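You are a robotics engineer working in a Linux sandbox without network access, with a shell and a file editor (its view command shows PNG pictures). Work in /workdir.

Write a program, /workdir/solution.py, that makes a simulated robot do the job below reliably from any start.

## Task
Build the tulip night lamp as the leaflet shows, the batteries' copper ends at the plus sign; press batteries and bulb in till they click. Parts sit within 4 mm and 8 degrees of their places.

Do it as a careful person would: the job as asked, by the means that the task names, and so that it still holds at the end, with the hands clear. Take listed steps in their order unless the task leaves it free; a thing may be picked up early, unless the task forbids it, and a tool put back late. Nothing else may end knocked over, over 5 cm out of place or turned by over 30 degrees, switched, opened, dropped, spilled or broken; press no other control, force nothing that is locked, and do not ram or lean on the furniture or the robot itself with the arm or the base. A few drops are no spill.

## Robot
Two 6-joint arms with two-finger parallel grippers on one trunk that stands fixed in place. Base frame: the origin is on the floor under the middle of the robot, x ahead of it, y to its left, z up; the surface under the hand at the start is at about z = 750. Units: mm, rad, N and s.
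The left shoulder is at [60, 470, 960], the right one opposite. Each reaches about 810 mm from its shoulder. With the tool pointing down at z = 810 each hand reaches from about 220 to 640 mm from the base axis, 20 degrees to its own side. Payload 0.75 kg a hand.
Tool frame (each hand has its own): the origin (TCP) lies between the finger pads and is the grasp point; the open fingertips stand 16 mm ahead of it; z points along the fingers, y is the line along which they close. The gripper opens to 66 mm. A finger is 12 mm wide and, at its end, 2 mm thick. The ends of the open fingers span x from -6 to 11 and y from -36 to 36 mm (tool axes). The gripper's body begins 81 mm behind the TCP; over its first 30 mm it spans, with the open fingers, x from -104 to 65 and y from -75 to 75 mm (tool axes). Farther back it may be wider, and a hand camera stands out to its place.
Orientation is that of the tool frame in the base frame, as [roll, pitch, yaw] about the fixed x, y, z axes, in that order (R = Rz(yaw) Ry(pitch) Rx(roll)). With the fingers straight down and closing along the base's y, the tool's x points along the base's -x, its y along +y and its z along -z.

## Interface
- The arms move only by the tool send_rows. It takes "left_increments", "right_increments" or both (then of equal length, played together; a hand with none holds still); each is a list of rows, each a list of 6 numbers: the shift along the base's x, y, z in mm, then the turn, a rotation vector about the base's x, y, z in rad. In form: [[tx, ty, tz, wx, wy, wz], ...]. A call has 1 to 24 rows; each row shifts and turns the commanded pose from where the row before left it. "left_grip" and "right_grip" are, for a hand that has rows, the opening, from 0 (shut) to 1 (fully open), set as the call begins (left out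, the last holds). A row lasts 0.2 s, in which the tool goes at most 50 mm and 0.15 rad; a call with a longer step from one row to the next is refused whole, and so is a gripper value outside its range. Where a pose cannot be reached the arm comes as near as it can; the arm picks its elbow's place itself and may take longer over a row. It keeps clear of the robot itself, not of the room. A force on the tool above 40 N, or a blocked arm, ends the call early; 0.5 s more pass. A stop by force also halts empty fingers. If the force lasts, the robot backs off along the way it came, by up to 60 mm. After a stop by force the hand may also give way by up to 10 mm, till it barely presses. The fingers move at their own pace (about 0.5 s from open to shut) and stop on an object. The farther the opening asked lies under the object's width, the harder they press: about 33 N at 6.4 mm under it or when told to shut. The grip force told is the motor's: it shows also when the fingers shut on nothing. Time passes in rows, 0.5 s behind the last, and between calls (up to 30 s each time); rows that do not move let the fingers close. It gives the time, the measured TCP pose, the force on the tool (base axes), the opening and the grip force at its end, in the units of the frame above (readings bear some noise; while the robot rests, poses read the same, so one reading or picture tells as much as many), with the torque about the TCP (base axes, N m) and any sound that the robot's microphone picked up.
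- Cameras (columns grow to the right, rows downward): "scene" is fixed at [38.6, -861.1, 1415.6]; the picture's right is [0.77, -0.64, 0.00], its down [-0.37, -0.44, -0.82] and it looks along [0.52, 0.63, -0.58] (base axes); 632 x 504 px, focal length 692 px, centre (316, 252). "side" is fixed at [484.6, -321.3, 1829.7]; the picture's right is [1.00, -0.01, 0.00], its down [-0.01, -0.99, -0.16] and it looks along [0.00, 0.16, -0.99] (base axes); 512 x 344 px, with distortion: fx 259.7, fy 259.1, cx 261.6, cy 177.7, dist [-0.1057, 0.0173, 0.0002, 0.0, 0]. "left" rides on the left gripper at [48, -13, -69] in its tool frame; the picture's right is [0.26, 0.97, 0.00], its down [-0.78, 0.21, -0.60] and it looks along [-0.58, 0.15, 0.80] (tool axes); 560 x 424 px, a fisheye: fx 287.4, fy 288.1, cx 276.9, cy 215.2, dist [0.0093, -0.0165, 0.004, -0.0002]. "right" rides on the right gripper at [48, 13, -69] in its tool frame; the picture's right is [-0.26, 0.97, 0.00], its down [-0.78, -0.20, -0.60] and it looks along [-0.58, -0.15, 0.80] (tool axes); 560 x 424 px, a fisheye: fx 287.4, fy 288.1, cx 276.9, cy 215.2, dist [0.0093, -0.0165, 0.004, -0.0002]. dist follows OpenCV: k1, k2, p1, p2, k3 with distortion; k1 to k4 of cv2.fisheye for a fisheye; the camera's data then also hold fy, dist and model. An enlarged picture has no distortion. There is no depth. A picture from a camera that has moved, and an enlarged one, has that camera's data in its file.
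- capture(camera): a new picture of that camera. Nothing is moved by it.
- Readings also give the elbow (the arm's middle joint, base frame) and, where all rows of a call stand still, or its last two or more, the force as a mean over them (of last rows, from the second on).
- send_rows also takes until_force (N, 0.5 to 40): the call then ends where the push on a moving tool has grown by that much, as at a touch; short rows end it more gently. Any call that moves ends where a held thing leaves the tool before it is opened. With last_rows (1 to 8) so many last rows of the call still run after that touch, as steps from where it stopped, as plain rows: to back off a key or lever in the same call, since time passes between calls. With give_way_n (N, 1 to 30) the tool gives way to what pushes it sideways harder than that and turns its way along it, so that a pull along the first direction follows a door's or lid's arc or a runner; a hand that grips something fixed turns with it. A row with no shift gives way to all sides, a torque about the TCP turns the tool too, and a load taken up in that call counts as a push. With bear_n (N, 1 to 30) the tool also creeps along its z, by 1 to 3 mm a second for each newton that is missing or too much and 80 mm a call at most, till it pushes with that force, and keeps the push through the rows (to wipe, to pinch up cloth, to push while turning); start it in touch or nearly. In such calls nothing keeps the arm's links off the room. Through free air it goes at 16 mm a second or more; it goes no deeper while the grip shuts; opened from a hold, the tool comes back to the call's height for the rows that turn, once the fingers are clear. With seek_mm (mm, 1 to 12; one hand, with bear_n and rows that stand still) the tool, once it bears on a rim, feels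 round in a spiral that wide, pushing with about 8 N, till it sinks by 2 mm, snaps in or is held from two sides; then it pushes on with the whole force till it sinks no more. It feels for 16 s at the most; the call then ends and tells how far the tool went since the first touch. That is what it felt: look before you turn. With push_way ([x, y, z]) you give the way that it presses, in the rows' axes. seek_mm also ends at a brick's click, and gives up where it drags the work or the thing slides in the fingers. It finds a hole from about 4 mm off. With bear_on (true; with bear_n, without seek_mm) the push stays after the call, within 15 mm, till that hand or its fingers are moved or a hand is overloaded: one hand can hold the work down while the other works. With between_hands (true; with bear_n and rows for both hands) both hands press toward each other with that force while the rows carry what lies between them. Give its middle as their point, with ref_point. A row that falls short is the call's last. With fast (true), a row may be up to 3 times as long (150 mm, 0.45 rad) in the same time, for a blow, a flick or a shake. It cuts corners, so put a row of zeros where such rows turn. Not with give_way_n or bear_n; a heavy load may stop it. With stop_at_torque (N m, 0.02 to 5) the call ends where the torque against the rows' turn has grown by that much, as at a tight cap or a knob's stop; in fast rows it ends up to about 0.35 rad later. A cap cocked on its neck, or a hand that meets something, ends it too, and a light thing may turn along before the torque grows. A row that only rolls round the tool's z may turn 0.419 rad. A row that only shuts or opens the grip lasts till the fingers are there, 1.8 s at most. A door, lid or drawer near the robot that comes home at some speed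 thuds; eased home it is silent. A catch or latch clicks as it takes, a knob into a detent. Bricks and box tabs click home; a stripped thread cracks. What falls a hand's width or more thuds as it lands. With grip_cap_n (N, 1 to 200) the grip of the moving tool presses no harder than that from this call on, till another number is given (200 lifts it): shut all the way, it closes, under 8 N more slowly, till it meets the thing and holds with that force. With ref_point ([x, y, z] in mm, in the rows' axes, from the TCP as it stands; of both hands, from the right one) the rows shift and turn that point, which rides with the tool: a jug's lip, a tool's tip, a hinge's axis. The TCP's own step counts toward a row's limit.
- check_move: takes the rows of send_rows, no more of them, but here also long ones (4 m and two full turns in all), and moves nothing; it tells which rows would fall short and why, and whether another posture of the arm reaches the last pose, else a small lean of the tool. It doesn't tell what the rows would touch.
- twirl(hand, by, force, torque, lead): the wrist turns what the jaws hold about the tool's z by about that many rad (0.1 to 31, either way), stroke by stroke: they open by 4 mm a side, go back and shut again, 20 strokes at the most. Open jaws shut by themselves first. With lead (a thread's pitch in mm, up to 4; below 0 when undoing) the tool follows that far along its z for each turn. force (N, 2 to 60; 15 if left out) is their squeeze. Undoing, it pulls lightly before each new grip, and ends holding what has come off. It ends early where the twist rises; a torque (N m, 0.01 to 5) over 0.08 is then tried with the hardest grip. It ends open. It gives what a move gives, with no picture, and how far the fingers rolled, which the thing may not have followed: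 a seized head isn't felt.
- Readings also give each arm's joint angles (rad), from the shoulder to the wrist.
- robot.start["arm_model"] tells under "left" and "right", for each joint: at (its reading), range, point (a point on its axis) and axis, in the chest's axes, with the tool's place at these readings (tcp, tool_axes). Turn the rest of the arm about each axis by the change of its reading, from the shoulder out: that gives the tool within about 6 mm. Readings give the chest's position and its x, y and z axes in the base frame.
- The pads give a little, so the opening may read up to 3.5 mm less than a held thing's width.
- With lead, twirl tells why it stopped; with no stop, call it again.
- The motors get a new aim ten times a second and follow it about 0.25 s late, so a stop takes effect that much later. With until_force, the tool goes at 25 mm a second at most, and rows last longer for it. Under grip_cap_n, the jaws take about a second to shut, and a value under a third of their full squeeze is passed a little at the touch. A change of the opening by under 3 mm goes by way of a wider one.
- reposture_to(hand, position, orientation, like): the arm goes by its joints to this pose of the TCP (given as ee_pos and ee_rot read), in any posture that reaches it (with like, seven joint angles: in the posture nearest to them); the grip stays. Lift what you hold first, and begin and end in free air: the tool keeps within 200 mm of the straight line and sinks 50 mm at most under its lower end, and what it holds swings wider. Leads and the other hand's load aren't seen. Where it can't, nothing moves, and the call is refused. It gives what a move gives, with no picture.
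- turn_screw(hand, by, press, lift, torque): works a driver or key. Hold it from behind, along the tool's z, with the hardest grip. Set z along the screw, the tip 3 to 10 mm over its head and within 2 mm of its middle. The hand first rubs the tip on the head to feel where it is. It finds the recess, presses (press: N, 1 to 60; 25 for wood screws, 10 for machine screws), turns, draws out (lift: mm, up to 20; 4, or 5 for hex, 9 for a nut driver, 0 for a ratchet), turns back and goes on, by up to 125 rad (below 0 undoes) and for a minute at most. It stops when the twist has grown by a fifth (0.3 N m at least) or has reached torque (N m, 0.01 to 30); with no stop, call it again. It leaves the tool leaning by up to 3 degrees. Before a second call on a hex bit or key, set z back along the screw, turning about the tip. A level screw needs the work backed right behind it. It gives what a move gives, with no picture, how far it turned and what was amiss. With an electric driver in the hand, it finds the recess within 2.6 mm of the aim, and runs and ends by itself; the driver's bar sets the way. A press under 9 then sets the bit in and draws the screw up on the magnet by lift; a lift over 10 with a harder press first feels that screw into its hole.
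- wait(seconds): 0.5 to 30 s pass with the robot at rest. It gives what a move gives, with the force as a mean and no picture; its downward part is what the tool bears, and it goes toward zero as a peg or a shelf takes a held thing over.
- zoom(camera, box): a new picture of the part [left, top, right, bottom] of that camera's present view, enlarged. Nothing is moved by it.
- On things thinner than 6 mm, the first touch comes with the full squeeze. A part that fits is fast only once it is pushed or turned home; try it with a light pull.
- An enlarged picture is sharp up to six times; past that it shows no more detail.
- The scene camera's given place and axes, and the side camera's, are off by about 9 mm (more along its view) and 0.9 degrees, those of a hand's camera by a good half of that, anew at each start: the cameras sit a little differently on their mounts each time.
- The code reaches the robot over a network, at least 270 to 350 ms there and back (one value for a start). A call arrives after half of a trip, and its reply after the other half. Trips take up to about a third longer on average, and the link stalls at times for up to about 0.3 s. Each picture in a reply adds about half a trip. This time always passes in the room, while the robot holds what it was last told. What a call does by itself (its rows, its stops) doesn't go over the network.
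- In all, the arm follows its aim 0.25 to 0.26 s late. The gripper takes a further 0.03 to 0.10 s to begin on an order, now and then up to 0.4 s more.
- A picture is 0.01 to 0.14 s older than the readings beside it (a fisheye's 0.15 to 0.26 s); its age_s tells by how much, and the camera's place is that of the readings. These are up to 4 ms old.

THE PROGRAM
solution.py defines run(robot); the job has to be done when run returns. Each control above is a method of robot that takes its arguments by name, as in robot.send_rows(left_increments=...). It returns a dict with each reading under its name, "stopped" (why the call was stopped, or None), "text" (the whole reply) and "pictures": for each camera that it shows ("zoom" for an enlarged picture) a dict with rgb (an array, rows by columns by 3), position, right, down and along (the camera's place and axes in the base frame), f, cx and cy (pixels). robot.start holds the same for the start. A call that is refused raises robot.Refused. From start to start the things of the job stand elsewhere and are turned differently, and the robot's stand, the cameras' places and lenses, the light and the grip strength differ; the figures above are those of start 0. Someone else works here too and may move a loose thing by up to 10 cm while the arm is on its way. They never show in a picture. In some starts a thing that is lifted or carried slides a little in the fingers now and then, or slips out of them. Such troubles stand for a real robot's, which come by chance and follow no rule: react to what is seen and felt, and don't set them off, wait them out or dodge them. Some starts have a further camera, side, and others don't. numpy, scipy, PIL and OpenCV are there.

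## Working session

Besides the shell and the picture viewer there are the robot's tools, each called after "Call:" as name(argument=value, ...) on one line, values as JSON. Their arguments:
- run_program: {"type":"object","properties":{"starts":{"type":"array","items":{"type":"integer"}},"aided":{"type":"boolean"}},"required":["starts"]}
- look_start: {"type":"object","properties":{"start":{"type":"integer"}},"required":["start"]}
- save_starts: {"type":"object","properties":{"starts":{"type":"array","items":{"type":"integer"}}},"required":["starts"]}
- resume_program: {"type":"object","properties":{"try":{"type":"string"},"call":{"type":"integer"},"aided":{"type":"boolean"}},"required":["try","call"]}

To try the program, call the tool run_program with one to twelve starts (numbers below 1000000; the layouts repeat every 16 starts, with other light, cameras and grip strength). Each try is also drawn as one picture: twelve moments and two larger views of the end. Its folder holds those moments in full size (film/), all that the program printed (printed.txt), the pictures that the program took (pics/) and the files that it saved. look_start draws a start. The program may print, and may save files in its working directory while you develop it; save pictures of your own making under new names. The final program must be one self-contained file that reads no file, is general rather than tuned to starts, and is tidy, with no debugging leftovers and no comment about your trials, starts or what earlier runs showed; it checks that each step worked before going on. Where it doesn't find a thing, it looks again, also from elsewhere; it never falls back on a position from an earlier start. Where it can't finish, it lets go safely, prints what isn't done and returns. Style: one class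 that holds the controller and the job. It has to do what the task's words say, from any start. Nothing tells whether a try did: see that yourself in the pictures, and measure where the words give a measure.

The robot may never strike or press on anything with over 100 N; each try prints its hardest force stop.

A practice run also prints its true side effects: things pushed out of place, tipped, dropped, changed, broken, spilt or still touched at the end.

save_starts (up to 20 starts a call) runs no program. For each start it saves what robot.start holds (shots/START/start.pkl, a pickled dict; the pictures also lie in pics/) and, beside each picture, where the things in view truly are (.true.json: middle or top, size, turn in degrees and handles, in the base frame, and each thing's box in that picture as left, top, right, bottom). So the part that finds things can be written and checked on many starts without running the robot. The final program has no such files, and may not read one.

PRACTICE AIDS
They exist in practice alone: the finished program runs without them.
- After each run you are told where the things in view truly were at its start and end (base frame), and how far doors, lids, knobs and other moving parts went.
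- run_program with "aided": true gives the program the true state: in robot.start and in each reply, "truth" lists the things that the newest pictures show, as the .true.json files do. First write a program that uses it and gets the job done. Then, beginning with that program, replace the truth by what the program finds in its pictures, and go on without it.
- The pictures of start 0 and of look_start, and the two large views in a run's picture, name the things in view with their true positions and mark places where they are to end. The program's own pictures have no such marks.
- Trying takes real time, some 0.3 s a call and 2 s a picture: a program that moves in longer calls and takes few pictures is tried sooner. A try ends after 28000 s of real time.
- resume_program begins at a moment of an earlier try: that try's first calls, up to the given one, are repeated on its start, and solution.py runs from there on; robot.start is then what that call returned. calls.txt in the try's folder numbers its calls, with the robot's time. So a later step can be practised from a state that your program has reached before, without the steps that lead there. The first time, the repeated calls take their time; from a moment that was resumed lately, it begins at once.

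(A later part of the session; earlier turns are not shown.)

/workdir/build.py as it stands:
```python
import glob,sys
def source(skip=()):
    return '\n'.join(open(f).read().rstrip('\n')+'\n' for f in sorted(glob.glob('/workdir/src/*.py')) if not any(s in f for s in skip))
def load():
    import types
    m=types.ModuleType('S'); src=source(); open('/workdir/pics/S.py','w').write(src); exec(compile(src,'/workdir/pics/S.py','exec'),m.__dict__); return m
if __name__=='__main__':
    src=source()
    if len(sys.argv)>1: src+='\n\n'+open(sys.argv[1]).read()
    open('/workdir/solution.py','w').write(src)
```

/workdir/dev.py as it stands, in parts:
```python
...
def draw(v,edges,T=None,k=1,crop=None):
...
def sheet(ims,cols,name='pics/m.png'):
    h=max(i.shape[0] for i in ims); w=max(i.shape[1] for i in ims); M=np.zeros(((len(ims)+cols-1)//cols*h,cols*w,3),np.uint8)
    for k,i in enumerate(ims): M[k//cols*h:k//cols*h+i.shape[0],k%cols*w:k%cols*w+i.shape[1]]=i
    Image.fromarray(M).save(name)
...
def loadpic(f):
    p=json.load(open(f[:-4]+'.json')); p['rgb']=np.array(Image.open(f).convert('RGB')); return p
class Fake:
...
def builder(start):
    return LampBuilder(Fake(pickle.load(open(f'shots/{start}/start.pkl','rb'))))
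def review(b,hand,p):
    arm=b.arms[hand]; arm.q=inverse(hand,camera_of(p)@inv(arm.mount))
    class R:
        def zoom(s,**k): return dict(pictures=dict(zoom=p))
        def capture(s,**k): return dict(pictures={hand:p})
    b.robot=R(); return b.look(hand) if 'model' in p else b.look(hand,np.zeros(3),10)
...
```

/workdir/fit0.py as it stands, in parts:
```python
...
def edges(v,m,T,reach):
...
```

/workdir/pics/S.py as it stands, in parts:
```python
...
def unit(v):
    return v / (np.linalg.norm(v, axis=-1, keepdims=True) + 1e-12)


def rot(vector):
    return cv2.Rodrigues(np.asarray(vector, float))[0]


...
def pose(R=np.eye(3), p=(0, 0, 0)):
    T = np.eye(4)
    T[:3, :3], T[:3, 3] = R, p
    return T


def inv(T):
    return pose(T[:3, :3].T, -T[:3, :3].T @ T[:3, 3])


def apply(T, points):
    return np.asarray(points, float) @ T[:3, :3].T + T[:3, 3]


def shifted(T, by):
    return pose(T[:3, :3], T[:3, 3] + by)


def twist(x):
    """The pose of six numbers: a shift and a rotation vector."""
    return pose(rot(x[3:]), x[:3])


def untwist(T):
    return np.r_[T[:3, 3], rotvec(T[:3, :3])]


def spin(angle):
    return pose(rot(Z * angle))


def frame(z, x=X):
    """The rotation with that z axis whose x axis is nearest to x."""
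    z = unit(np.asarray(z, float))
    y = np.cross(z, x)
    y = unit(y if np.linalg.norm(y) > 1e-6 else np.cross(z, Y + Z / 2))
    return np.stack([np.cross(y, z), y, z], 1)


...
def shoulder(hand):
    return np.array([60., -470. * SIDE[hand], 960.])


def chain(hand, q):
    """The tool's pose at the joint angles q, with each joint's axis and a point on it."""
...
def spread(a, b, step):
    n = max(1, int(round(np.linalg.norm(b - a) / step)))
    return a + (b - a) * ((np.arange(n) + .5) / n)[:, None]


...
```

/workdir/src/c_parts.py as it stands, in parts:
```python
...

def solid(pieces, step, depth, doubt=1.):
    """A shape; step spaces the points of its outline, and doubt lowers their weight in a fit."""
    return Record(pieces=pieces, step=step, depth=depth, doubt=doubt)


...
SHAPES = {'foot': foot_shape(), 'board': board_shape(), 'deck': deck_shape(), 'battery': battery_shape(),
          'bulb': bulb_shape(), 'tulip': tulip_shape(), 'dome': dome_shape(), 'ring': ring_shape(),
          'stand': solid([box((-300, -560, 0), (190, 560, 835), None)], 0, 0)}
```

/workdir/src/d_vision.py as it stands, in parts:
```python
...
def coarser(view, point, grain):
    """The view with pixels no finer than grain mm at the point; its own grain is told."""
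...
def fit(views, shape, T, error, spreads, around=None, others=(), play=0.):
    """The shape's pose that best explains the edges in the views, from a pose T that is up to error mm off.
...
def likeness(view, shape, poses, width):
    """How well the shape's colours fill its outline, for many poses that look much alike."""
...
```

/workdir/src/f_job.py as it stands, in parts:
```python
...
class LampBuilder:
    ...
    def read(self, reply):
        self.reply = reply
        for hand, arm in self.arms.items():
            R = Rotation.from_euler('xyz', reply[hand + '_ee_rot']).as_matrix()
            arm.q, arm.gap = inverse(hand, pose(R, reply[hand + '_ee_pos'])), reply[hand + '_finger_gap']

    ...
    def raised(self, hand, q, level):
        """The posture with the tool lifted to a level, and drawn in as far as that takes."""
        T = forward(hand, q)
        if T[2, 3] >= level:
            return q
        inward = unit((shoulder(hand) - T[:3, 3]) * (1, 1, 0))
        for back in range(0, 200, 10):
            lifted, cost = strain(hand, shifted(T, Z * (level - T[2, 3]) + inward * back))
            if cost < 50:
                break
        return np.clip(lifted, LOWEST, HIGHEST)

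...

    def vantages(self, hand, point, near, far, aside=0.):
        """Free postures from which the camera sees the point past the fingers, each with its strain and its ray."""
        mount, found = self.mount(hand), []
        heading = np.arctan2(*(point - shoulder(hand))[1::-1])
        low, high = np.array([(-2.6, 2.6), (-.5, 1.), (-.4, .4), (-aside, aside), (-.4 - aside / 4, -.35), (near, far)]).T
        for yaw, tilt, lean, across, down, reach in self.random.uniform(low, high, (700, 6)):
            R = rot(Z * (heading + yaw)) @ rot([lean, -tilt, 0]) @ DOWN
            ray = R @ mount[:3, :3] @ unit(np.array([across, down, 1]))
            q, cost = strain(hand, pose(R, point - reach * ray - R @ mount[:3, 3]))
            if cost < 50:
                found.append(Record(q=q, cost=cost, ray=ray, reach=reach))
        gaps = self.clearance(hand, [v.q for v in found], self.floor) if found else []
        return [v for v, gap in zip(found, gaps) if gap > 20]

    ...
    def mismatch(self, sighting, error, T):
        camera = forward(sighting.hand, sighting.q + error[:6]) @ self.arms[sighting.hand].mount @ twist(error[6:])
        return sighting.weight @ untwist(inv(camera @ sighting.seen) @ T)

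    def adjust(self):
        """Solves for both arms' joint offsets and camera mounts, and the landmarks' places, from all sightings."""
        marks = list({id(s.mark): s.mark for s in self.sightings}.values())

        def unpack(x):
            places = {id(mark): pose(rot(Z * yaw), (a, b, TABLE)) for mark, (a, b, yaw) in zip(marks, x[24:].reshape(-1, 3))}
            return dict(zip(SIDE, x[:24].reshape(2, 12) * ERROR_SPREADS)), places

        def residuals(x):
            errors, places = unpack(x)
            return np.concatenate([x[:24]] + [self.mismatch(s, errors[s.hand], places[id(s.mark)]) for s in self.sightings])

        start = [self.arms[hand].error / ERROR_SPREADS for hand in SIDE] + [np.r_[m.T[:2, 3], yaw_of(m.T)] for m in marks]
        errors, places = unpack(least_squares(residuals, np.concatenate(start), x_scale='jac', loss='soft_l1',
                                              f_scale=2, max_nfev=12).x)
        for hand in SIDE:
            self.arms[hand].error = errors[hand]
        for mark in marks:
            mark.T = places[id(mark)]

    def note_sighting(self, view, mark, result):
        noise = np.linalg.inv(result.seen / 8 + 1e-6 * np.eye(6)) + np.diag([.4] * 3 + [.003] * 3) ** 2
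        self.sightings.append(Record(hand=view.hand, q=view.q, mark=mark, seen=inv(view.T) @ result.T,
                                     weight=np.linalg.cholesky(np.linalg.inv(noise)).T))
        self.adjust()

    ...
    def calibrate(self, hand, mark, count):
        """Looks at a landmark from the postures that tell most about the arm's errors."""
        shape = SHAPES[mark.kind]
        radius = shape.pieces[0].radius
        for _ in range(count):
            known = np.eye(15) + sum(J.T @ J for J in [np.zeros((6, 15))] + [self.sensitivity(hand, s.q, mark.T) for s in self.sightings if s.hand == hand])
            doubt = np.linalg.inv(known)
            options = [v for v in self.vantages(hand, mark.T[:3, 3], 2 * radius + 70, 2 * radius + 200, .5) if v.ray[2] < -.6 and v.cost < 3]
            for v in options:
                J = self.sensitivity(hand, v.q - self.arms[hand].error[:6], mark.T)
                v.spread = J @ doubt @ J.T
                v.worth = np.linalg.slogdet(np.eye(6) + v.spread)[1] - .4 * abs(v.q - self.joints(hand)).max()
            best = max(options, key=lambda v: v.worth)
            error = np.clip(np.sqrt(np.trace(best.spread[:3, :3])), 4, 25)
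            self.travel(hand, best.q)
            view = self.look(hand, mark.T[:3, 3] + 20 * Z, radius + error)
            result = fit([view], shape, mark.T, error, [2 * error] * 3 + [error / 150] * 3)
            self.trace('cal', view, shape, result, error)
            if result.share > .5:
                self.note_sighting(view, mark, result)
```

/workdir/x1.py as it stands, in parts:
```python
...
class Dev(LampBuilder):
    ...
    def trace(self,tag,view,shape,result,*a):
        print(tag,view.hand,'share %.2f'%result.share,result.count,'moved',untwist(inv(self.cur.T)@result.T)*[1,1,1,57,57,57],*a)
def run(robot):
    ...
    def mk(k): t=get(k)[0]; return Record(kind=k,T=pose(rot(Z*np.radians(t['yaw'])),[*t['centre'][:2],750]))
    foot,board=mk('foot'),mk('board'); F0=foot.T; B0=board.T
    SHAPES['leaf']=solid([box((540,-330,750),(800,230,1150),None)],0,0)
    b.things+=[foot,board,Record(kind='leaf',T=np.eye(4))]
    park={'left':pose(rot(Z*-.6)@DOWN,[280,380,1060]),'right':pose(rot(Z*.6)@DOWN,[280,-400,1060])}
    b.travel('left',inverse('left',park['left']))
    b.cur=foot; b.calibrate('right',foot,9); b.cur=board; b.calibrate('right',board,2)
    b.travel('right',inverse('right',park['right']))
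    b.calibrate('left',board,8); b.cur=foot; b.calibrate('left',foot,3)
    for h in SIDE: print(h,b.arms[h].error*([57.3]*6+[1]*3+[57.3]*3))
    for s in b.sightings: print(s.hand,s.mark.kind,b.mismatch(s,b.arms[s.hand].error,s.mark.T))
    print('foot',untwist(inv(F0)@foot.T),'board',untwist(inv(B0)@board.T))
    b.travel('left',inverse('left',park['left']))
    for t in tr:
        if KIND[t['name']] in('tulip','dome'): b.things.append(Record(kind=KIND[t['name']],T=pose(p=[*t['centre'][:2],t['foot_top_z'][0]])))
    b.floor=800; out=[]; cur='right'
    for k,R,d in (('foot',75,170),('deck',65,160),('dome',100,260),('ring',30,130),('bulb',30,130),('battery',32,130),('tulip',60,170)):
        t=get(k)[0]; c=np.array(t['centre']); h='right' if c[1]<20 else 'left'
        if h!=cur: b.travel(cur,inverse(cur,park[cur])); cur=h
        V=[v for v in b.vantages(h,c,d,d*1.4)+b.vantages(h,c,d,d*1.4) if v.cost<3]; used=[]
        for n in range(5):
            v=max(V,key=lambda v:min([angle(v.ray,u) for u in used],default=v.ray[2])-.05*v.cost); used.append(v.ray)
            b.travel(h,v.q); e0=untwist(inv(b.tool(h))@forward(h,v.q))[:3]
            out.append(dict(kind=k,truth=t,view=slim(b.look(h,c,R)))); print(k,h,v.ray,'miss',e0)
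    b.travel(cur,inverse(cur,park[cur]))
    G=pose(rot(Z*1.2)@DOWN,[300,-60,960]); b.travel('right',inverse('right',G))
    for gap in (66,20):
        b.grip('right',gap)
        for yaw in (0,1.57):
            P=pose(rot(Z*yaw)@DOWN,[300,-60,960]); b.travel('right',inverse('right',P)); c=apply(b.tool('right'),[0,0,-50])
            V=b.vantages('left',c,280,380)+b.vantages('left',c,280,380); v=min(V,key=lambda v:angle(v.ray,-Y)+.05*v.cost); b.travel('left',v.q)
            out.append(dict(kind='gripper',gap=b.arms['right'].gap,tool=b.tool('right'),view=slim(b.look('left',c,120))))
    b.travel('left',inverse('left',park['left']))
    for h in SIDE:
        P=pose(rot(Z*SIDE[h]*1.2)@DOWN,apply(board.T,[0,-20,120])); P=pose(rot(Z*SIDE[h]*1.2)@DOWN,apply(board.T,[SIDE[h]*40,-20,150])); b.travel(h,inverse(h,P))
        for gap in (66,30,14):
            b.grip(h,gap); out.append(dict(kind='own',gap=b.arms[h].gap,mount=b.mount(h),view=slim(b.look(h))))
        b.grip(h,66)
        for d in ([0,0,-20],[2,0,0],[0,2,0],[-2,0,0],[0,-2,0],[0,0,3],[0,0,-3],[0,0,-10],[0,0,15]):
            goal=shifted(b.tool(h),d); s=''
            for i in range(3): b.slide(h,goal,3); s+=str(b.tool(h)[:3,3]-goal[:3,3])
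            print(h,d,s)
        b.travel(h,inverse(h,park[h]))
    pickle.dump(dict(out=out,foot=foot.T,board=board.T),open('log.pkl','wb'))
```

```bash
cd /workdir && cat >> src/d_vision.py <<'EOF'


def search(view, shape, T, error):
    """The pose within error mm of T, as the view sees it, at which the shape's colours match best."""
    axes = frame(T[:3, 3] - view.T[:3, 3])
    while error > 3:
        steps = np.linspace(-error, error, 13)
        poses = [shifted(T, axes @ by) for by in product(steps, steps, steps[2::4])]
        T = poses[np.argmax(likeness(coarser(view, T[:3, 3], error / 16), shape, poses, min(error / 5, shape.thick)))]
        error /= 3
    return T
EOF
python3 - <<'EOF'
import re
s=open('/workdir/src/c_parts.py').read()
s=s.replace('''def solid(pieces, step, depth, doubt=1.):
    """A shape; step spaces the points of its outline, and doubt lowers their weight in a fit."""
    return Record(pieces=pieces, step=step, depth=depth, doubt=doubt)''','''def solid(pieces, step, depth, doubt=1.):
    """A shape; step spaces the points of its outline, and doubt lowers their weight in a fit."""
    return Record(pieces=pieces, step=step, depth=depth, doubt=doubt, thick=2.5 * step)''')
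open('/workdir/src/c_parts.py','w').write(s)
s=open('/workdir/src/f_job.py').read()
s=s.replace('''np.concatenate(start), x_scale='jac', loss='soft_l1',
                                              f_scale=2, max_nfev=12).x)''','''np.concatenate(start), method='lm', ftol=1e-4).x)''')
s=s.replace('''            result = fit([view], shape, mark.T, error, [2 * error] * 3 + [error / 150] * 3)''','''            result = fit([view], shape, search(view, shape, mark.T, error), 6, [error] * 3 + [error / 200] * 3, mark.T)''')
s=s.replace("error = np.clip(np.sqrt(np.trace(best.spread[:3, :3])), 4, 25)","error = np.clip(np.sqrt(np.trace(best.spread[:3, :3])), 8, 45)")
s=s.replace('''            if cost < 50:
                found.append(''','''            if cost < 50 and point[0] - ray[0] * (point[2] - 840) / ray[2] > 200 + size:
                found.append(''').replace("def vantages(self, hand, point, near, far, aside=0.):","def vantages(self, hand, point, size, near, far, aside=0.):")
s=s.replace("self.vantages(hand, mark.T[:3, 3], 2 * radius + 70","self.vantages(hand, mark.T[:3, 3], 70, 2 * radius + 70")
open('/workdir/src/f_job.py','w').write(s)
EOF
cat > a8.py <<'EOF'
from dev import *
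b=builder(4); fs=sorted(glob.glob('runs/006_start4/pics/*zoom.png'))
foot=Record(kind='foot',T=pose(rot(Z*np.radians(-162)),[292,-141,750])); ims=[]
board=Record(kind='board',T=pose(rot(Z*np.radians(-87)),[318,95,750]))
for i,f in enumerate(fs):
    h='right' if i<11 else 'left'; m=foot if i<9 else board; sh=SHAPES[m.kind]
    v=review(b,h,loadpic(f)); t=time.time(); e=40
    r=fit([v],sh,search(v,sh,m.T,e),6,[e]*3+[e/200]*3,m.T)
    print('%.2f'%r.share,untwist(inv(m.T)@r.T)*[1,1,1,57,57,57],'%.1f'%(time.time()-t)); ims.append(draw(v,r.edges[0],r.T)[::2,::2])
    if r.share>.6:
        b.note_sighting(v,m,r); print('   ',b.arms[h].error*([57.3]*6+[1]*3+[57.3]*3),m.T[:3,3])
for s in b.sightings: print(b.mismatch(s,b.arms[s.hand].error,s.mark.T))
sheet(ims,6)
EOF
python3 a8.py
```

```text
0.94 [-4.02 32.28  6.65  4.68 -0.55  3.21] 0.6
    [ 0.   -0.18 -0.17  3.   -2.77 -0.89  0.01  0.03 -0.07 -0.02  0.15  0.07] [ 298.51 -136.98  750.  ]
0.97 [ 1.46 -1.89  0.8  -0.15  0.01 -0.02] 0.7
    [ 0.   -0.15 -0.2   3.   -2.77 -0.35  2.02  2.11  1.01 -0.1   0.23  0.11] [ 299.37 -134.22  750.  ]
0.79 [15.27  5.79 -0.91  0.36 -0.6   0.55] 0.6
    [ 0.   -0.25 -0.27  3.48 -3.64  1.55 -0.9   2.45  2.4   0.03 -0.37 -0.18] [ 298.73 -134.01  750.  ]
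0.91 [-1.99  1.07 -0.76  0.17 -0.15 -0.25] 0.6
    [-0.   -0.26 -0.    3.46 -3.98  1.61 -1.68  3.96  1.24  0.05 -0.32 -0.12] [ 299.78 -134.1   750.  ]
0.94 [-0.57 -0.78 -0.84  0.17  0.03  0.  ] 0.6
    [-0.   -0.26 -0.22  3.47 -3.87  1.64 -1.07  3.66  2.25  0.09 -0.35 -0.16] [ 300.12 -133.12  750.  ]
0.89 [-0.73  0.1  -0.21 -0.1   0.28 -0.07] 0.7
    [ 0.   -0.26 -0.21  3.47 -3.87  1.57 -1.01  3.73  2.19  0.1  -0.36 -0.17] [ 300.16 -133.09  750.  ]
0.91 [ 0.39 -0.4  -0.46 -0.02  0.04  0.01] 0.7
    [-0.   -0.33 -0.15  3.47 -3.88  1.51 -1.14  3.7   2.28  0.12 -0.35 -0.16] [ 300.07 -133.18  750.  ]
0.86 [-0.43 -0.59  0.21 -0.22  0.19 -0.04] 0.6
    [ 0.   -0.33 -0.06  3.49 -3.92  1.5  -1.2   3.95  1.87  0.13 -0.35 -0.16] [ 299.78 -133.49  750.  ]
0.99 [ 0.31  0.37  0.38  0.16 -0.05 -0.08] 0.6
    [ 0.   -0.32 -0.07  3.49 -3.91  1.51 -1.14  3.9   1.96  0.12 -0.36 -0.17] [ 299.8 -133.5  750. ]
0.86 [-8.45  4.7  -3.66 -0.2   0.24  1.66] 0.4
    [ 0.   -0.32 -0.07  3.43 -3.89  1.54 -0.66  4.01  1.99  0.14 -0.43 -0.23] [320.43 102.87 750.  ]
0.61 [ -4.79  29.84 -18.55  -1.92   0.46   0.38] 0.4
    [ 0.   -0.34 -0.04  3.29 -3.91  1.57 -0.22  3.    1.61 -0.05 -0.47 -0.27] [324.54 104.25 750.  ]
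0.89 [ -4.86 -11.01  -1.59  -0.76   1.21  -0.18] 0.4
    [ 0.26 -0.09 -0.04  0.67 -0.83 -0.23  0.63 -0.96 -0.2  -0.05  0.02 -0.01] [322.97 104.93 750.  ]
0.69 [ 13.22   3.02 -34.27  -0.86   0.24   0.12] 0.4
    [ 1.64  0.78 -1.03  1.6  -1.36  3.13  7.01  4.07 -7.28  0.13 -0.58 -0.43] [340.09  96.29 750.  ]
0.61 [-10.88   6.99  15.78  -2.15  -0.66  -1.29] 0.4
    [  0.69   1.3   -0.14   1.89  -2.58   1.64   7.73   0.68 -14.23  -0.25  -0.86  -0.73] [337.58  97.47 750.  ]
0.64 [-3.87 -9.18  2.99  0.69 -0.58 -1.22] 0.4
    [ 0.72  1.65 -0.96  1.71 -1.92  1.31  8.09  0.2  -9.55 -0.08 -0.83 -0.74] [335.21  98.59 750.  ]
0.52 [-0.83 -2.03  2.55 -0.98 -0.52 -0.49] 0.4
0.59 [-0.98  0.67  8.48 -1.98 -1.2  -1.39] 0.3
0.92 [-2.52 -6.1   8.41  0.15 -0.41 -0.8 ] 0.4
    [ 0.78  1.28 -0.66  1.42 -1.74  1.11  4.22  0.9  -7.11  0.27 -0.55 -0.45] [331.49 101.06 750.  ]
0.67 [  4.19  19.54 -12.36  -1.75  -0.74  -1.37] 0.3
    [  0.66   1.76  -0.95   1.46  -1.59   1.13   3.08  -2.07 -11.21  -0.28  -0.46  -0.36] [330.99 101.69 750.  ]
[-0.2  -0.62 -0.98 -1.02 -1.44 -0.05]
[-0.52 -0.   -0.92 -0.82 -0.72 -0.32]
[-3.6  -1.41  0.23 -0.8  -0.8   0.41]
[ 1.52 -0.52  0.73  0.02 -0.11  0.16]
[ 0.92  0.71 -0.45  0.04 -0.57  0.15]
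[ 0.98 -0.5  -0.73  0.6  -1.06  0.27]
[ 0.25  0.72  0.51  0.24 -0.47 -0.33]
[ 0.97  2.07 -0.63  1.16 -1.05 -0.3 ]
[-0.29 -0.46 -0.57 -0.08 -0.14  0.02]
[ 0.38  4.56  0.95  0.36 -1.37 -0.77]
[-0.81 -6.13 13.87  3.63 -1.5  -1.23]
[ 0.59 -1.33  1.66  0.05  0.11 -1.1 ]
[-2.35  0.89 10.31 -0.72  0.07 -1.95]
[-0.3  -3.76 -0.29  4.91  0.23  2.56]
[ 3.26  4.33 -1.32 -1.72 -0.46  0.54]
[-0.49  3.05 -6.8  -1.38 -0.71  1.2 ]
[-1.08 -5.51 11.96  1.81 -0.4   1.94]
```

```bash
cd /workdir && python3 a2.py 2>&1 | grep -A1 "mode 0"; cat runs/006_start4/pics/004_zoom.json; python3 -c "
import pickle;s=pickle.load(open('shots/4/start.pkl','rb'));print(s.keys());print(s['arm_model']['right'])" | cut -c1-1800
```

```text
mode 0 dq deg [-0.49  0.37 -0.57  3.45 -3.64  1.66] mount [-1.42  5.57 -0.56] [ 0.02 -0.21 -0.09] 
   c [0. 0. 0. 0. 0. 0.] bl [0. 0. 0. 0. 0. 0.] rms [0.4  0.35 0.27 0.26 0.33 0.77]
--
mode 0 dq deg [-0.2   0.35 -0.27  0.11  2.48 -1.36] mount [ 1.4  -1.89  0.75] [-0.78  0.13  0.04] 
   c [0. 0. 0. 0. 0. 0.] bl [0. 0. 0. 0. 0. 0.] rms [0.36 0.37 0.45 0.27 0.26 0.8 ]
{"position": [253.7, -58.4, 1072.2], "right": [-0.3431, 0.9392, -0.0153], "down": [0.858, 0.32, 0.4018], "along": [0.3822, 0.1247, -0.9156], "f": 662.3, "cx": 543.5, "cy": 615.4, "age_s": 0.189}dict_keys(['stopped', 'text', 'clock', 'left_ee_pos', 'left_ee_rot', 'left_force', 'left_wrist_torque', 'left_finger_gap', 'left_grip_force', 'left_joint angles', 'left_elbow', 'right_ee_pos', 'right_ee_rot', 'right_force', 'right_wrist_torque', 'right_finger_gap', 'right_grip_force', 'right_joint angles', 'right_elbow', 'chest position', 'chest axes', 'pictures', 'arm_model'])
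{'at': [0.63303, 0.14067, 0.0, 1.39452, -0.00262, 1.6146, 0.63076], 'range': [[-3.05433, 3.05433], [-1.81514, 1.22173], [0.0, 0.0], [0.03491, 3.10669], [-3.05433, 3.05433], [-1.8326, 2.19911], [-3.05433, 3.05433]], 'point': [[60.0, -470.0, -48.1], [60.0, -470.0, 0.0], [60.0, -470.0, 0.0], [141.5, -410.2, 288.7], [302.6, -292.0, 295.8], [383.2, -232.9, 299.4], [382.7, -233.6, 194.6]], 'axis': [[0.0, 0.0, 1.0], [-0.5915, 0.8063, 0.0], [0.0, 0.0, 0.0], [-0.5915, 0.8063, 0.0], [0.8058, 0.5912, 0.0356], [-0.5915, 0.8063, -0.0026], [-0.0051, -0.0069, -1.0]], 'slides': [False, False, False, False, False, False, False], 'tcp': [382.3, -234.3, 99.6], 'tool_axes': [[-1.0, -0.0013, 0.0043], [-0.0014, 1.0, -0.0069], [-0.0043, -0.0069, -1.0]]}
```

```bash
cd /workdir && cat > a9.py <<'EOF'
from dev import *
b=builder(4); fs=sorted(glob.glob('runs/006_start4/pics/*zoom.png'))
F0=pose(rot(Z*np.radians(-162)),[292,-141,750]); foot=Record(kind='foot',T=F0); sh=SHAPES['foot']
print(b.arms['right'].mount)
b.arms['right'].error=np.r_[np.radians([-.49,.37,-.57,3.45,-3.64,1.66]),-1.42,5.57,-.56,np.radians([.02,-.21,-.09])]
D=pickle.load(open(f'runs/005_start4/log.pkl','rb')); print([t for t in D['truth'] if 'foot' in t['name']])
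adj=b.adjust; b.adjust=lambda:None
for i,p in enumerate([loadpic(f) for f in fs[:9]]+[e['pic'] for e in D['log'][:40:2]]):
    v=review(b,'right',p); e=20
    r=fit([v],sh,search(v,sh,F0,e),6,[e]*3+[e/200]*3,F0)
    print('%.2f'%r.share,untwist(inv(F0)@r.T)*[1,1,1,57,57,57],v.q)
    if r.share>.6: b.note_sighting(v,foot,r)
SS=b.sightings; pickle.dump([dict(hand=s.hand,q=s.q,seen=s.seen,weight=s.weight) for s in SS],open('pics/ss.pkl','wb'))
for sub in (SS[:9],SS[9:],SS):
    b.sightings=sub; adj(); print(b.arms['right'].error*([57.3]*6+[1]*3+[57.3]*3),foot.T[:3,3],np.std([b.mismatch(s,b.arms['right'].error,foot.T) for s in sub],0))
EOF
python3 a9.py
```

```text
[[ -0.25  -0.78  -0.58  47.39]
 [  0.97  -0.2   -0.15  13.12]
 [ -0.    -0.6    0.8  -69.75]
 [  0.     0.     0.     1.  ]]
[{'name': 'wooden lamp foot', 'centre': [292.0, -141.0, 771.0], 'size': [132.0, 132.0, 43.0], 'yaw': -162.0, 'tilt': 0, 'foot_top_z': [750.0, 793.0]}]
0.94 [-12.28  -1.25  -0.11   0.19   0.04   0.62] [1.03 0.58 0.97 0.13 1.78 0.44]
0.96 [-12.79  -1.42   0.4    0.18  -0.01   0.66] [0.86 0.59 0.99 0.15 1.86 0.84]
0.79 [-10.59  -0.19   1.81   0.18  -0.48   0.7 ] [ 0.43  0.13  1.69  0.41  1.47 -2.06]
0.91 [-10.4   -0.3    0.59   0.57  -0.44   0.36] [ 1.3   0.12  1.72 -0.32  1.11 -2.01]
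0.94 [-11.32  -2.22   0.06   0.57  -0.24   0.41] [ 1.3   0.11  1.67 -0.36  1.71 -1.87]
0.89 [-11.92  -1.83   0.25   0.34  -0.2    0.41] [ 1.14 -0.06  1.91 -0.25  1.53 -1.76]
0.91 [-9.38 -2.3   0.06  0.37 -0.33  0.43] [ 1.34  0.34  1.42 -0.55  1.41 -1.17]
0.87 [-10.26  -1.16   0.88   0.2   -0.23   0.43] [ 1.32 -0.33  2.24 -0.54  0.91 -1.35]
0.99 [-9.82 -0.86  1.05  0.55 -0.51  0.41] [ 1.19 -0.    1.89 -0.37  1.02 -1.65]
0.77 [-11.08   0.03   0.98   0.2    0.03  -0.09] [ 1.24 -0.23  2.56 -0.81  0.39  1.33]
0.79 [-10.65   0.43   0.52   0.34  -0.24   0.53] [ 0.6  -0.4   2.43  0.48  0.81 -1.04]
0.73 [-10.58   0.11   0.98   0.09  -0.27  -0.08] [ 0.33 -0.21  2.5   0.9   0.84 -1.8 ]
0.77 [-10.79  -0.72   0.59   0.32   0.05   0.36] [ 1.17 -0.14  2.16 -0.2   0.88  0.77]
0.79 [-11.08   0.17   0.36   0.21  -0.45   0.55] [ 0.7   0.1   2.1   0.44  0.85 -1.09]
0.80 [-11.12  -0.44   0.08   0.23   0.16   0.46] [ 1.16 -0.03  2.15 -0.26  0.81  0.63]
0.79 [-10.29   0.49   0.35   0.29  -0.3    0.5 ] [ 0.55 -0.29  2.54  0.82  0.64 -1.27]
0.78 [-11.21  -0.11   0.8    0.15  -0.02   0.09] [ 1.21 -0.26  2.57 -0.72  0.38  1.13]
0.81 [-10.64   0.22   0.31   0.13  -0.32   0.4 ] [ 0.8  -0.15  2.36  0.36  0.62 -0.44]
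0.79 [-10.62   2.07  -0.01   0.54  -0.34   0.29] [ 0.86 -0.32  2.57  0.39  0.37 -0.62]
0.78 [-10.57  -1.03   0.73   0.18   0.08   0.34] [ 1.36 -0.01  2.28 -0.73  0.72  1.82]
0.80 [-10.28   1.72  -0.06   0.43  -0.36   0.37] [ 0.77 -0.35  2.58  0.56  0.46 -0.73]
0.78 [-10.62   0.98   0.55   0.49  -0.26   0.37] [ 0.77 -0.47  2.49  0.3   0.7  -0.8 ]
0.77 [-10.72  -1.26   0.53   0.11   0.17   0.47] [ 1.37 -0.01  2.13 -0.52  0.92  1.59]
0.79 [-10.18  -1.84   0.24   0.17  -0.05   0.48] [ 1.4   0.17  1.93 -0.5   1.1   1.58]
0.79 [-10.18  -1.74   0.16   0.2    0.01   0.59] [ 1.32  0.2   1.89 -0.43  1.09  1.51]
0.79 [-10.51   1.34  -0.17   0.42  -0.4    0.34] [ 0.82 -0.24  2.52  0.51  0.39 -0.94]
0.82 [-11.16   0.22   0.32   0.32  -0.32   0.4 ] [ 0.76 -0.13  2.22  0.3   0.82 -0.92]
0.90 [-11.33  -0.1    0.56   0.13   0.01   0.41] [0.95 0.3  1.88 0.01 0.95 0.14]
0.90 [-11.31  -0.51   0.55   0.18  -0.11   0.44] [0.96 0.31 1.88 0.01 0.95 0.15]
[ 0.   -0.32 -0.07  3.49 -3.91  1.51 -1.14  3.9   1.97  0.12 -0.36 -0.17] [ 299.8 -133.5  750. ] [0.55 0.57 0.75 0.39 0.28 0.25]
[ 0.   -0.02 -0.39  3.41 -3.72  2.31 -0.51  4.2   1.97 -0.1  -0.33 -0.12] [ 300.48 -134.1   750.  ] [0.77 1.17 0.52 0.32 0.47 0.2 ]
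[-0.   -0.13 -0.46  3.44 -3.61  1.61 -0.69  3.66  2.45  0.09 -0.34 -0.16] [ 300.25 -133.73  750.  ] [1.11 1.21 0.69 0.36 0.23 0.34]
```

```bash
cd /workdir && python3 -c "
import pickle,numpy as np
for s in (4,11):
    o=pickle.load(open(f'pics/fits{s}.pkl','rb'))[0]; print(o['F'][:3].round(2))
"; grep -n "def shoulder" -A2 kin.py; grep -n "SH\|60" kin.py | head; sed -n 1,30p fit0.py
```

```text
[[-9.50e-01  3.10e-01  0.00e+00  2.92e+02]
 [-3.10e-01 -9.50e-01  0.00e+00 -1.41e+02]
 [ 0.00e+00  0.00e+00  1.00e+00  7.50e+02]]
[[ 1.00e+00  5.00e-02  0.00e+00  3.32e+02]
 [-5.00e-02  1.00e+00  0.00e+00 -2.51e+02]
 [ 0.00e+00  0.00e+00  1.00e+00  7.50e+02]]
15:def shoulder(h): return np.array([60.,-470*SIDE[h],960])
16-def chain(h,q):
17-    R1=rz(q[0]); R2=R1@ry(q[1]); e=shoulder(h)+R2@UPPER
15:def shoulder(h): return np.array([60.,-470*SIDE[h],960])
from vis0 import *
def ramp(x,a,b): return np.clip((x-a)/(b-a),0,1)
def band(x,a,b,c,d): return ramp(x,a,b)*ramp(x,d,c)
def colours(rgb):
    hsv=cv2.cvtColor(rgb.astype(np.float32)/255,cv2.COLOR_RGB2HSV); h,s,v=hsv[...,0],hsv[...,1],hsv[...,2]
    hs=(h+180)%360-180
    return {'wood':band(h,14,22,42,52)*ramp(s,.22,.36)*ramp(v,.10,.2),
            'black':ramp(s,.42,.25)*ramp(v,.42,.3),
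            'red':band(hs,-20,-10,8,16)*ramp(s,.5,.62)*ramp(v,.15,.25),
            'any':np.ones_like(h)}
def prep(p):
    v=dict(p); rgb=cv2.GaussianBlur(p['rgb'].astype(np.float32),(0,0),0.6)
    c=colours(rgb); v['names']=list(c); v['maps']=np.dstack(list(c.values())); v['tone']=rgb; v['T']=camT(p)
    return v
def sample(img,uv):
    uv=uv.astype(np.float32); return cv2.remap(img,uv[...,0],uv[...,1],cv2.INTER_LINEAR,borderMode=cv2.BORDER_REPLICATE)
def lathe(profile):
    """profile: closed polygon [(r,z,colour of the face to the next point)], counter-clockwise in (r,z)"""
    rz_=np.array([p[:2] for p in profile],float); lo=rz_.min(0)-1; k=5
    img=np.zeros((((rz_.max(0)+1-lo)*k).astype(int)+1)[::-1],np.uint8); cv2.fillPoly(img,[np.round((rz_-lo)*k*16).astype(np.int32)],1,shift=4)
    img=cv2.erode(img,np.ones((3,3),np.uint8)); img[:,:k+2]=img[:,k+2:k+3]
    return dict(rz=rz_,col=[p[2] for p in profile],img=img,lo=lo,k=k)
def hidden(m,P,eye):
    d=eye-P; L=np.linalg.norm(d,axis=1,keepdims=True); t=np.geomspace(0.8,150,40)
    X=P[:,None]+(d/L)[:,None]*np.minimum(t[None],L)[...,None]
    i=((np.hypot(X[...,0],X[...,1])-m['lo'][0])*m['k']+.5).astype(int); j=((X[...,2]-m['lo'][1])*m['k']+.5).astype(int)
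    H,W=m['img'].shape
    return m['img'][np.clip(j,0,H-1),np.clip(i,0,W-1)].any(1)
def contour(m,eye,step):
    out=[]; Z=m['rz']; n=len(Z); D=np.roll(Z,-1,0)-Z; D/=np.linalg.norm(D,axis=1)[:,None]; N=np.stack([D[:,1],-D[:,0]],1)
```

```bash
cd /workdir && cat > a10.py <<'EOF'
from dev import *
for st,F0 in ((4,pose(rot(Z*np.radians(-162)),[292,-141,750])),(11,pose(rot(Z*np.radians(-3)),[332,-251,750]))):
    b=builder(st); foot=Record(kind='foot',T=F0); sh=SHAPES['foot']; X_=b.arms['right'].mount
    D=pickle.load(open(f'runs/005_start{st}/log.pkl','rb')); O=pickle.load(open(f'pics/fits{st}.pkl','rb')); b.adjust=lambda:None
    if st==4: SS=[Record(**s) for s in pickle.load(open('pics/ss.pkl','rb'))]
    else:
        for e,o in list(zip(D['log'],O))[:40]:
            v=review(b,'right',e['pic']); r=fit([v],sh,v.T@o['Tc'],4,[20]*3+[.1]*3)
            if r.share>.6: b.note_sighting(v,foot,r)
        SS=b.sightings
    def res(x,n):
        R=[]
        for s in SS:
            T,ax,pt=chain('right',s.q+x[:6]); 
            T=shifted(T,x[13:16]+unit(pt[2]-pt[1])*x[16]+ax[3]*x[17]); T=pose(p=shoulder('right'))@pose(rot([x[18],x[19],0]))@pose(p=-shoulder('right'))@T
            R.append(s.weight@untwist(inv(T@X_@twist(x[6:12])@s.seen)@F0@spin(x[12])))
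        return np.array(R)
    for name,extra in (('none',[0]*7),('shift',[10,10,10,0,0,0,0]),('links',[0,0,0,10,10,0,0]),('tilt',[0,0,0,0,0,.02,.02]),('all',[10,10,10,10,10,.02,.02])):
        sg=np.r_[[.02]*3,[.05]*3,[4]*3,[.01]*3,.005,extra]
        r=least_squares(lambda x:np.r_[res(x*sg,0).ravel(),x],np.zeros(20),method='lm'); x=r.x*sg
        print(st,name,'cost %.0f'%(2*r.cost),len(SS)*6,x*([57.3]*6+[1]*3+[57.3]*4+[1]*5+[57.3]*2))
EOF
python3 a10.py
```

```text
4 none cost 1298 174 [ 0.28 -0.53  0.75  3.65 -3.74  1.99 -1.7   4.68 -2.32 -0.26 -0.16  0.01  0.78  0.    0.    0.    0.    0.    0.    0.  ]
4 shift cost 112 174 [ -0.86  -0.21  -0.47   3.44  -3.57   1.62  -0.73   3.77   2.36   0.1   -0.33  -0.15   0.1  -13.31  -3.7   -0.72   0.     0.     0.     0.  ]
4 links cost 430 174 [ 0.39  0.   -0.04  3.52 -3.92  1.76 -0.95  7.34 -3.54  0.06 -0.28 -0.1   1.15  0.    0.    0.   -5.98 -5.97  0.    0.  ]
4 tilt cost 912 174 [ 0.31 -3.08  0.55  3.56 -3.21  1.8  -2.15  2.59 -1.09 -0.48 -0.12  0.05  0.96  0.    0.    0.    0.    0.   -1.92  1.29]
4 all cost 108 174 [ -0.89  -0.21  -0.47   3.43  -3.57   1.58  -0.67   3.83   2.36   0.11  -0.35  -0.17   0.1  -13.06  -3.83  -0.75   0.03  -0.1    0.09   0.15]
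11 none cost 525 240 [-0.97  0.34 -1.07  0.05  2.85 -1.76  1.2  -2.51  5.29 -0.21  0.22  0.05 -0.8   0.    0.    0.    0.    0.    0.    0.  ]
11 shift cost 25 240 [ 0.22  0.19 -0.16  0.14  2.51 -1.47  1.71 -1.46  1.99 -0.57  0.14 -0.   -0.05  9.38 -2.2  -0.08  0.    0.    0.    0.  ]
11 links cost 81 240 [-1.03 -0.2  -0.2   0.13  2.6  -1.78  1.3  -4.5   6.63 -0.52  0.18  0.02 -0.88  0.    0.    0.    5.02  4.19  0.    0.  ]
11 tilt cost 297 240 [-0.9   1.62 -0.52  0.08  2.13 -1.87  1.38 -0.31  4.84  0.18  0.16 -0.   -0.63  0.    0.    0.    0.    0.    0.8  -1.24]
11 all cost 19 240 [ 0.26  0.39 -0.13  0.16  2.48 -1.43  1.67 -1.07  2.26 -0.44  0.16  0.01 -0.05  8.42 -2.68 -0.22  0.04  0.81  0.08 -0.35]
```

```bash
cd /workdir && python3 - <<'EOF'
s=open('x1.py').read()
s=s.replace("b.vantages(h,c,d,d*1.4)","b.vantages(h,c,20,d,d*1.4)").replace("b.vantages('left',c,280,380)","b.vantages('left',c,0,280,380)")
s=s.replace("b.calibrate('left',board,8); b.cur=foot; b.calibrate('left',foot,3)","""board=Record(kind='board',T=board.T); b.cur=board; b.calibrate('left',board,8)
    foot2=Record(kind='foot',T=foot.T); b.cur=foot2; b.calibrate('left',foot2,3); print('left sees foot',untwist(inv(foot.T)@foot2.T),'board',untwist(inv(b.things[2].T)@board.T))
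    W={'right':foot.T@inv(F0),'left':board.T@inv(B0)}""")
s=s.replace("c=np.array(t['centre']); h='right' if c[1]<20 else 'left'","c=np.array(t['centre']); h='right' if c[1]<20 else 'left'; c=apply(W[h],c)")
s=s.replace("out.append(dict(kind=k,truth=t,","out.append(dict(kind=k,truth=t,W=W[h],")
s=s.replace("dict(out=out,","dict(out=out,ss=[dict(hand=s.hand,q=s.q,seen=s.seen,weight=s.weight,kind=s.mark.kind) for s in b.sightings],")
open('x1.py','w').write(s)
s=open('src/f_job.py').read()
s=s.replace("if v.ray[2] < -.6 and v.cost < 3]","if v.ray[2] < -.5 and v.cost < 3]").replace("if result.share > .5:","if result.share > .72:")
s=s.replace("2 * radius + 70, 2 * radius + 200, .5)","230, 450, .5)")
open('src/f_job.py','w').write(s)
EOF
python3 build.py x1.py
```

```text
(no output)
```

Call:
run_program(starts=[4], aided=true)

```text
start 4: the program ran to its end; ended at 741 s after 254 calls; force stops 0; side effects: none; picture: runs/007_start4/film.png
truly, at the start (base frame, mm): wooden lamp foot middle [292.0, -141.0, 771.0], turned -162.0 degrees; green moss deck middle [282.0, -330.0, 770.0], turned 128.0 degrees; pink chenille tulip middle [356.0, 172.0, 810.0], turned -87.0 degrees; pink chenille tulip middle [360.0, 97.0, 810.0], turned -87.0 degrees; pink chenille tulip middle [364.0, 22.0, 810.0], turned -87.0 degrees; clear dome middle [300.0, -516.0, 842.0], turned -6.0 degrees; pink bow ring middle [480.0, -158.0, 757.0], turned -94.0 degrees; teal battery middle [271.0, 212.0, 765.0], turned 58.0 degrees; teal battery middle [418.0, 81.0, 762.0], turned -11.0 degrees; plug-in bulb middle [286.0, 154.0, 765.0], turned 4.0 degrees; tulip board middle [318.0, 95.0, 764.0], turned -87.0 degrees; dome board middle [317.0, -404.0, 754.0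], turned -92.0 degrees; green floral tape roll middle [510.0, 345.0, 756.0], turned -90.0 degrees; night lamp leaflet middle [741.0, -47.0, 926.0], turned -89.0 degrees; pink pipe cleaner flower middle [608.0, 180.0, 769.0], turned -84.0 degrees
truly, at the end (base frame, mm): wooden lamp foot middle [292.0, -141.0, 771.0], turned -162.0 degrees; green moss deck middle [282.0, -330.0, 770.0], turned 128.0 degrees; pink chenille tulip middle [356.0, 172.0, 810.0], turned -87.0 degrees; pink chenille tulip middle [360.0, 97.0, 810.0], turned -87.0 degrees; pink chenille tulip middle [364.0, 22.0, 810.0], turned -87.0 degrees; clear dome middle [300.0, -516.0, 842.0], turned -6.0 degrees; pink bow ring middle [480.0, -158.0, 757.0], turned -94.0 degrees; teal battery middle [271.0, 212.0, 765.0], turned 58.0 degrees; teal battery middle [418.0, 81.0, 762.0], turned -11.0 degrees; plug-in bulb middle [286.0, 154.0, 765.0], turned 4.0 degrees; dome board middle [317.0, -404.0, 754.0], turned -92.0 degrees; spare glue stick middle [475.0, 470.0, 753.0], turned -86.0 degrees; green floral tape roll middle [510.0, 345.0, 756.0], turned -90.0 degrees; pliers middle [548.0, 448.0, 758.0], turned -80.0 degrees; tulip board middle [318.0, 95.0, 764.0], turned -87.0 degrees
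truly, parts that move: glue gun trigger turns from 0 (shut) to 22 (open) degrees: -0 at the start, -0 to -0 on the way, -0 at the end
me right [ 0.14  0.44 -0.89] miss [-0.19  0.93 -1.63]
ring right [ 0.41 -0.52 -0.75] miss [-4.32  3.6  -6.91]
ring right [ 0.    0.44 -0.9 ] miss [ 1.89 -1.26 -3.71]
ring right [ 0.36 -0.02 -0.93] miss [-1.19  2.92  1.77]
ring right [ 0.6  -0.19 -0.78] miss [-0.64  0.36 -0.16]
ring right [ 0.05 -0.01 -1.  ] miss [ 0.47  1.19 -1.  ]
bulb left [ 0.29 -0.82 -0.5 ] miss [-3.29  0.07 -3.35]
bulb left [ 0.41  0.72 -0.56] miss [-2.47 -0.95 -4.5 ]
bulb left [-0.4   0.01 -0.92] miss [-0.1  -2.01  1.04]
bulb left [ 0.63 -0.07 -0.77] miss [-1.17 -1.07 -2.15]
bulb left [ 0.03 -0.42 -0.91] miss [ 0.52 -0.98  0.77]
battery left [-0.28 -0.79 -0.55] miss [ 4.62 -0.35  1.38]
battery left [ 0.27  0.7  -0.66] miss [ 0.64  0.44 -3.56]
battery left [-0.55  0.14 -0.82] miss [-0.19 -0.32 -0.04]
battery left [ 0.59 -0.22 -0.78] miss [ 1.2  -0.33  2.17]
battery left [-0.04 -0.23 -0.97] miss [-1.28  0.37 -0.76]
tulip left [-0.26 -0.93 -0.25] miss [-0.79  0.37 -1.98]
tulip left [ 0.45  0.82 -0.35] miss [-1.62 -0.37 -5.14]
tulip left [ 0.86 -0.35 -0.37] miss [ 4.35 -2.35  2.92]
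tulip left [-0.52  0.11 -0.85] miss [-0.9  -3.36 -4.88]
tulip left [ 0.37  0.1  -0.92] miss [ 0.16  0.49 -2.85]
right [0, 0, -20] [0.67 1.32 8.35][-1.73 -1.09 -7.38][ 1.62 -0.04  0.05]
right [2, 0, 0] [0.67 0.19 1.86][-1.24 -1.05 -5.44][ 0.9  -0.59  0.16]
right [0, 2, 0] [0.17 1.15 4.2 ][-1.04  0.39 -0.52][ 0.83 -0.52  0.83]
right [-2, 0, 0] [ 0.65  0.29 -0.96][-1.08 -0.19 -3.13][-0.07  0.19 -0.65]
right [0, -2, 0] [ 1.36 -1.34 -3.97][-1.74  1.68  3.53][-0.31 -0.35 -3.64]
right [0, 0, 3] [ 0.11 -0.33 -0.47][-0.08 -0.32  0.1 ][ 1.03 -0.01  0.45]
right [0, 0, -3] [-0.51 -0.39  2.  ][-0.04  1.73 -0.77][-1.22 -0.51  2.53]
right [0, 0, -10] [ 0.22 -1.4  -0.58][1.12 0.75 5.41][ 0.28 -0.04  1.25]
right [0, 0, 15] [-0.4   1.08 -3.05][ 0.86 -1.08 -5.48][0.01 0.77 0.08]
left [0, 0, -20] [-0.96  1.33  0.44][-0.08 -0.77 -0.7 ][ 1.04  1.84 -0.64]
left [2, 0, 0] [-0.29  0.01  0.81][ 0.32 -0.55  0.61][1.01 0.02 0.14]
left [0, 2, 0] [-0.7   1.49 -2.84][-0.19 -1.57 -0.61][-0.37  1.56 -0.16]
left [-2, 0, 0] [ 0.36 -0.87 -0.36][-2.12  0.86  0.26][ 3.1  -1.19  2.59]
left [0, -2, 0] [-0.92  0.65  0.41][-1.9  -0.42  0.96][ 0.9   0.2  -1.12]
left [0, 0, 3] [ 1.    1.39 -2.8 ][-1.5  -0.92 -1.12][ 0.63 -0.93 -0.41]
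left [0, 0, -3] [-0.42  0.67  0.74][-0.01  0.59  1.72][ 1.49 -1.71  2.35]
left [0, 0, -10] [-0.93  0.57  0.56][-0.93  1.08 -2.07][ 1.86  0.56 -0.9 ]
left [0, 0, 15] [ 1.17 -0.52 -2.54][-0.86 -0.16  0.24][-0.95  0.33  0.44]
```

```bash
cd /workdir; head -52 runs/007_start4/printed.txt | cut -c1-130; grep -o "truly, parts.*" runs/007_start4/printed.txt | head -2
```

```text
['wooden lamp foot', 'green moss deck', 'pink chenille tulip', 'pink chenille tulip', 'pink chenille tulip', 'clear dome', 'pink b
cal right share 0.95 551 moved [ 4.51 31.29  0.95  4.11 -1.46  3.99] 45.0
cal right share 0.84 561 moved [  4.92  18.26 -10.5    3.51  -0.81  -1.23] 41.788591794214796
cal right share 0.98 548 moved [ 1.86  2.04 -1.19  0.02 -0.34  0.06] 10.310069385343207
cal right share 0.77 398 moved [ 0.09 -0.84  1.04  0.31  0.46 -0.15] 8.0
cal right share 0.77 486 moved [ 0.14 -0.02  0.41  0.33 -0.2   0.03] 8.0
cal right share 0.87 494 moved [ 0.34  0.48  0.87  0.33 -0.39  0.15] 8.0
cal right share 0.89 601 moved [-0.81 -1.63 -1.18  0.04 -0.1   0.01] 8.0
cal right share 0.80 276 moved [ 0.44 -0.24 -0.81  0.54  0.3  -0.11] 8.0
cal right share 0.90 376 moved [-1.    0.19  0.14  0.29  0.55  0.26] 8.0
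cal right share 0.92 279 moved [-5.68  3.22 -1.74 -0.15 -0.02  1.53] 8.0
cal right share 0.86 301 moved [ 0.11 -0.31 -1.67 -0.13  0.04 -0.02] 8.0
cal left share 0.84 251 moved [-3.49 -8.76 -1.   -0.85  0.95  0.03] 45.0
cal left share 0.86 276 moved [ 2.56 -1.33  4.02 -0.06 -0.14 -0.24] 37.40211133244438
cal left share 0.88 252 moved [ 4.8   3.67 -0.19 -0.18 -0.53 -0.01] 13.465624546059953
cal left share 0.84 280 moved [ 4.   -2.32  4.74 -0.58 -0.62 -0.62] 8.0
cal left share 0.89 309 moved [ 0.45 -0.32 -1.18  0.25 -0.53 -0.2 ] 8.0
cal left share 0.73 218 moved [-0.6  -0.88 -0.4   1.21  0.4   0.34] 8.0
cal left share 0.79 257 moved [-0.29  0.62 -0.05  0.76  0.14 -0.08] 8.0
cal left share 0.71 222 moved [-0.48  0.15 -0.18  0.7  -0.05  0.  ] 8.0
cal left share 0.88 593 moved [-0.28  6.26  0.75  0.3   0.08 -0.95] 8.0
cal left share 0.86 515 moved [-0.88 -0.9   0.03  0.12  0.13  0.05] 8.0
cal left share 0.91 538 moved [-0.28 -1.84 -0.71 -0.23 -0.03  0.02] 8.0
left sees foot [-0.51  5.39  0.    0.    0.   -0.02] board [ 6.01  5.09  0.    0.    0.   -0.02]
right [-0.   -0.34 -0.15  3.39 -3.81  1.49 -1.41  2.95  1.93 -0.05 -0.43 -0.22]
left [ 0.    0.09 -0.18  1.15 -1.78  1.09 -2.24 -2.65 -0.42  0.25  0.18  0.24]
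right foot [-0.32  0.18 -0.58 -0.38 -0.12 -0.1 ]
right foot [ 2.05  0.03 -0.38 -0.4  -0.56  0.39]
right foot [-1.49 -0.73  0.42 -0.11 -0.1   0.22]
right foot [ 0.61 -0.11 -0.49 -2.19 -1.25  0.63]
right foot [-0.88  0.01 -1.07 -1.28 -0.51  0.04]
right foot [-0.83 -1.31 -1.42 -0.72  0.36 -0.35]
right foot [ 0.62  1.85  2.12 -0.08 -0.04  0.04]
right foot [-0.98  0.68  0.85 -0.64 -1.    0.42]
right foot [ 1.29 -0.26 -0.47 -1.11 -1.69 -0.58]
right board [-0.03 -0.8   1.08  0.13  0.05 -0.2 ]
right board [ 0.03  0.82  1.77  0.21 -0.13 -0.03]
left board [ 0.76 -0.16  0.47 -1.07  0.39 -0.16]
left board [ 0.03 -0.6   0.17 -2.14 -0.38 -0.43]
left board [-1.08 -0.77  0.64 -1.13  0.44 -0.38]
left board [-1.35  0.86 -1.13 -0.64  0.36  0.83]
left board [-0.16  0.65  0.56 -0.06  0.98  0.4 ]
left board [ 1.17  0.04 -0.15 -1.03 -0.05 -0.91]
left board [ 0.71 -0.14  0.68 -1.51 -0.11  0.23]
left foot [-0.46 -1.57 -0.45 -0.69 -0.15 -0.03]
left foot [ 0.6   0.21 -0.44 -0.63 -0.5  -0.03]
left foot [-0.09  1.75  0.47  0.7   0.04  0.01]
foot [-9.33 -3.63  0.    0.    0.    0.02] board [-0.25  8.35  0.    0.    0.    0.01]
foot right [-0.3   0.9  -0.32] miss [-1.96  0.26 -0.98]
foot right [ 0.45 -0.76 -0.47] miss [-2.57 -1.63 -6.01]
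foot right [-0.6  -0.19 -0.77] miss [-1.06  0.62 -6.81]
foot right [ 0.57  0.34 -0.75] miss [2.12 2.3  5.61]
```

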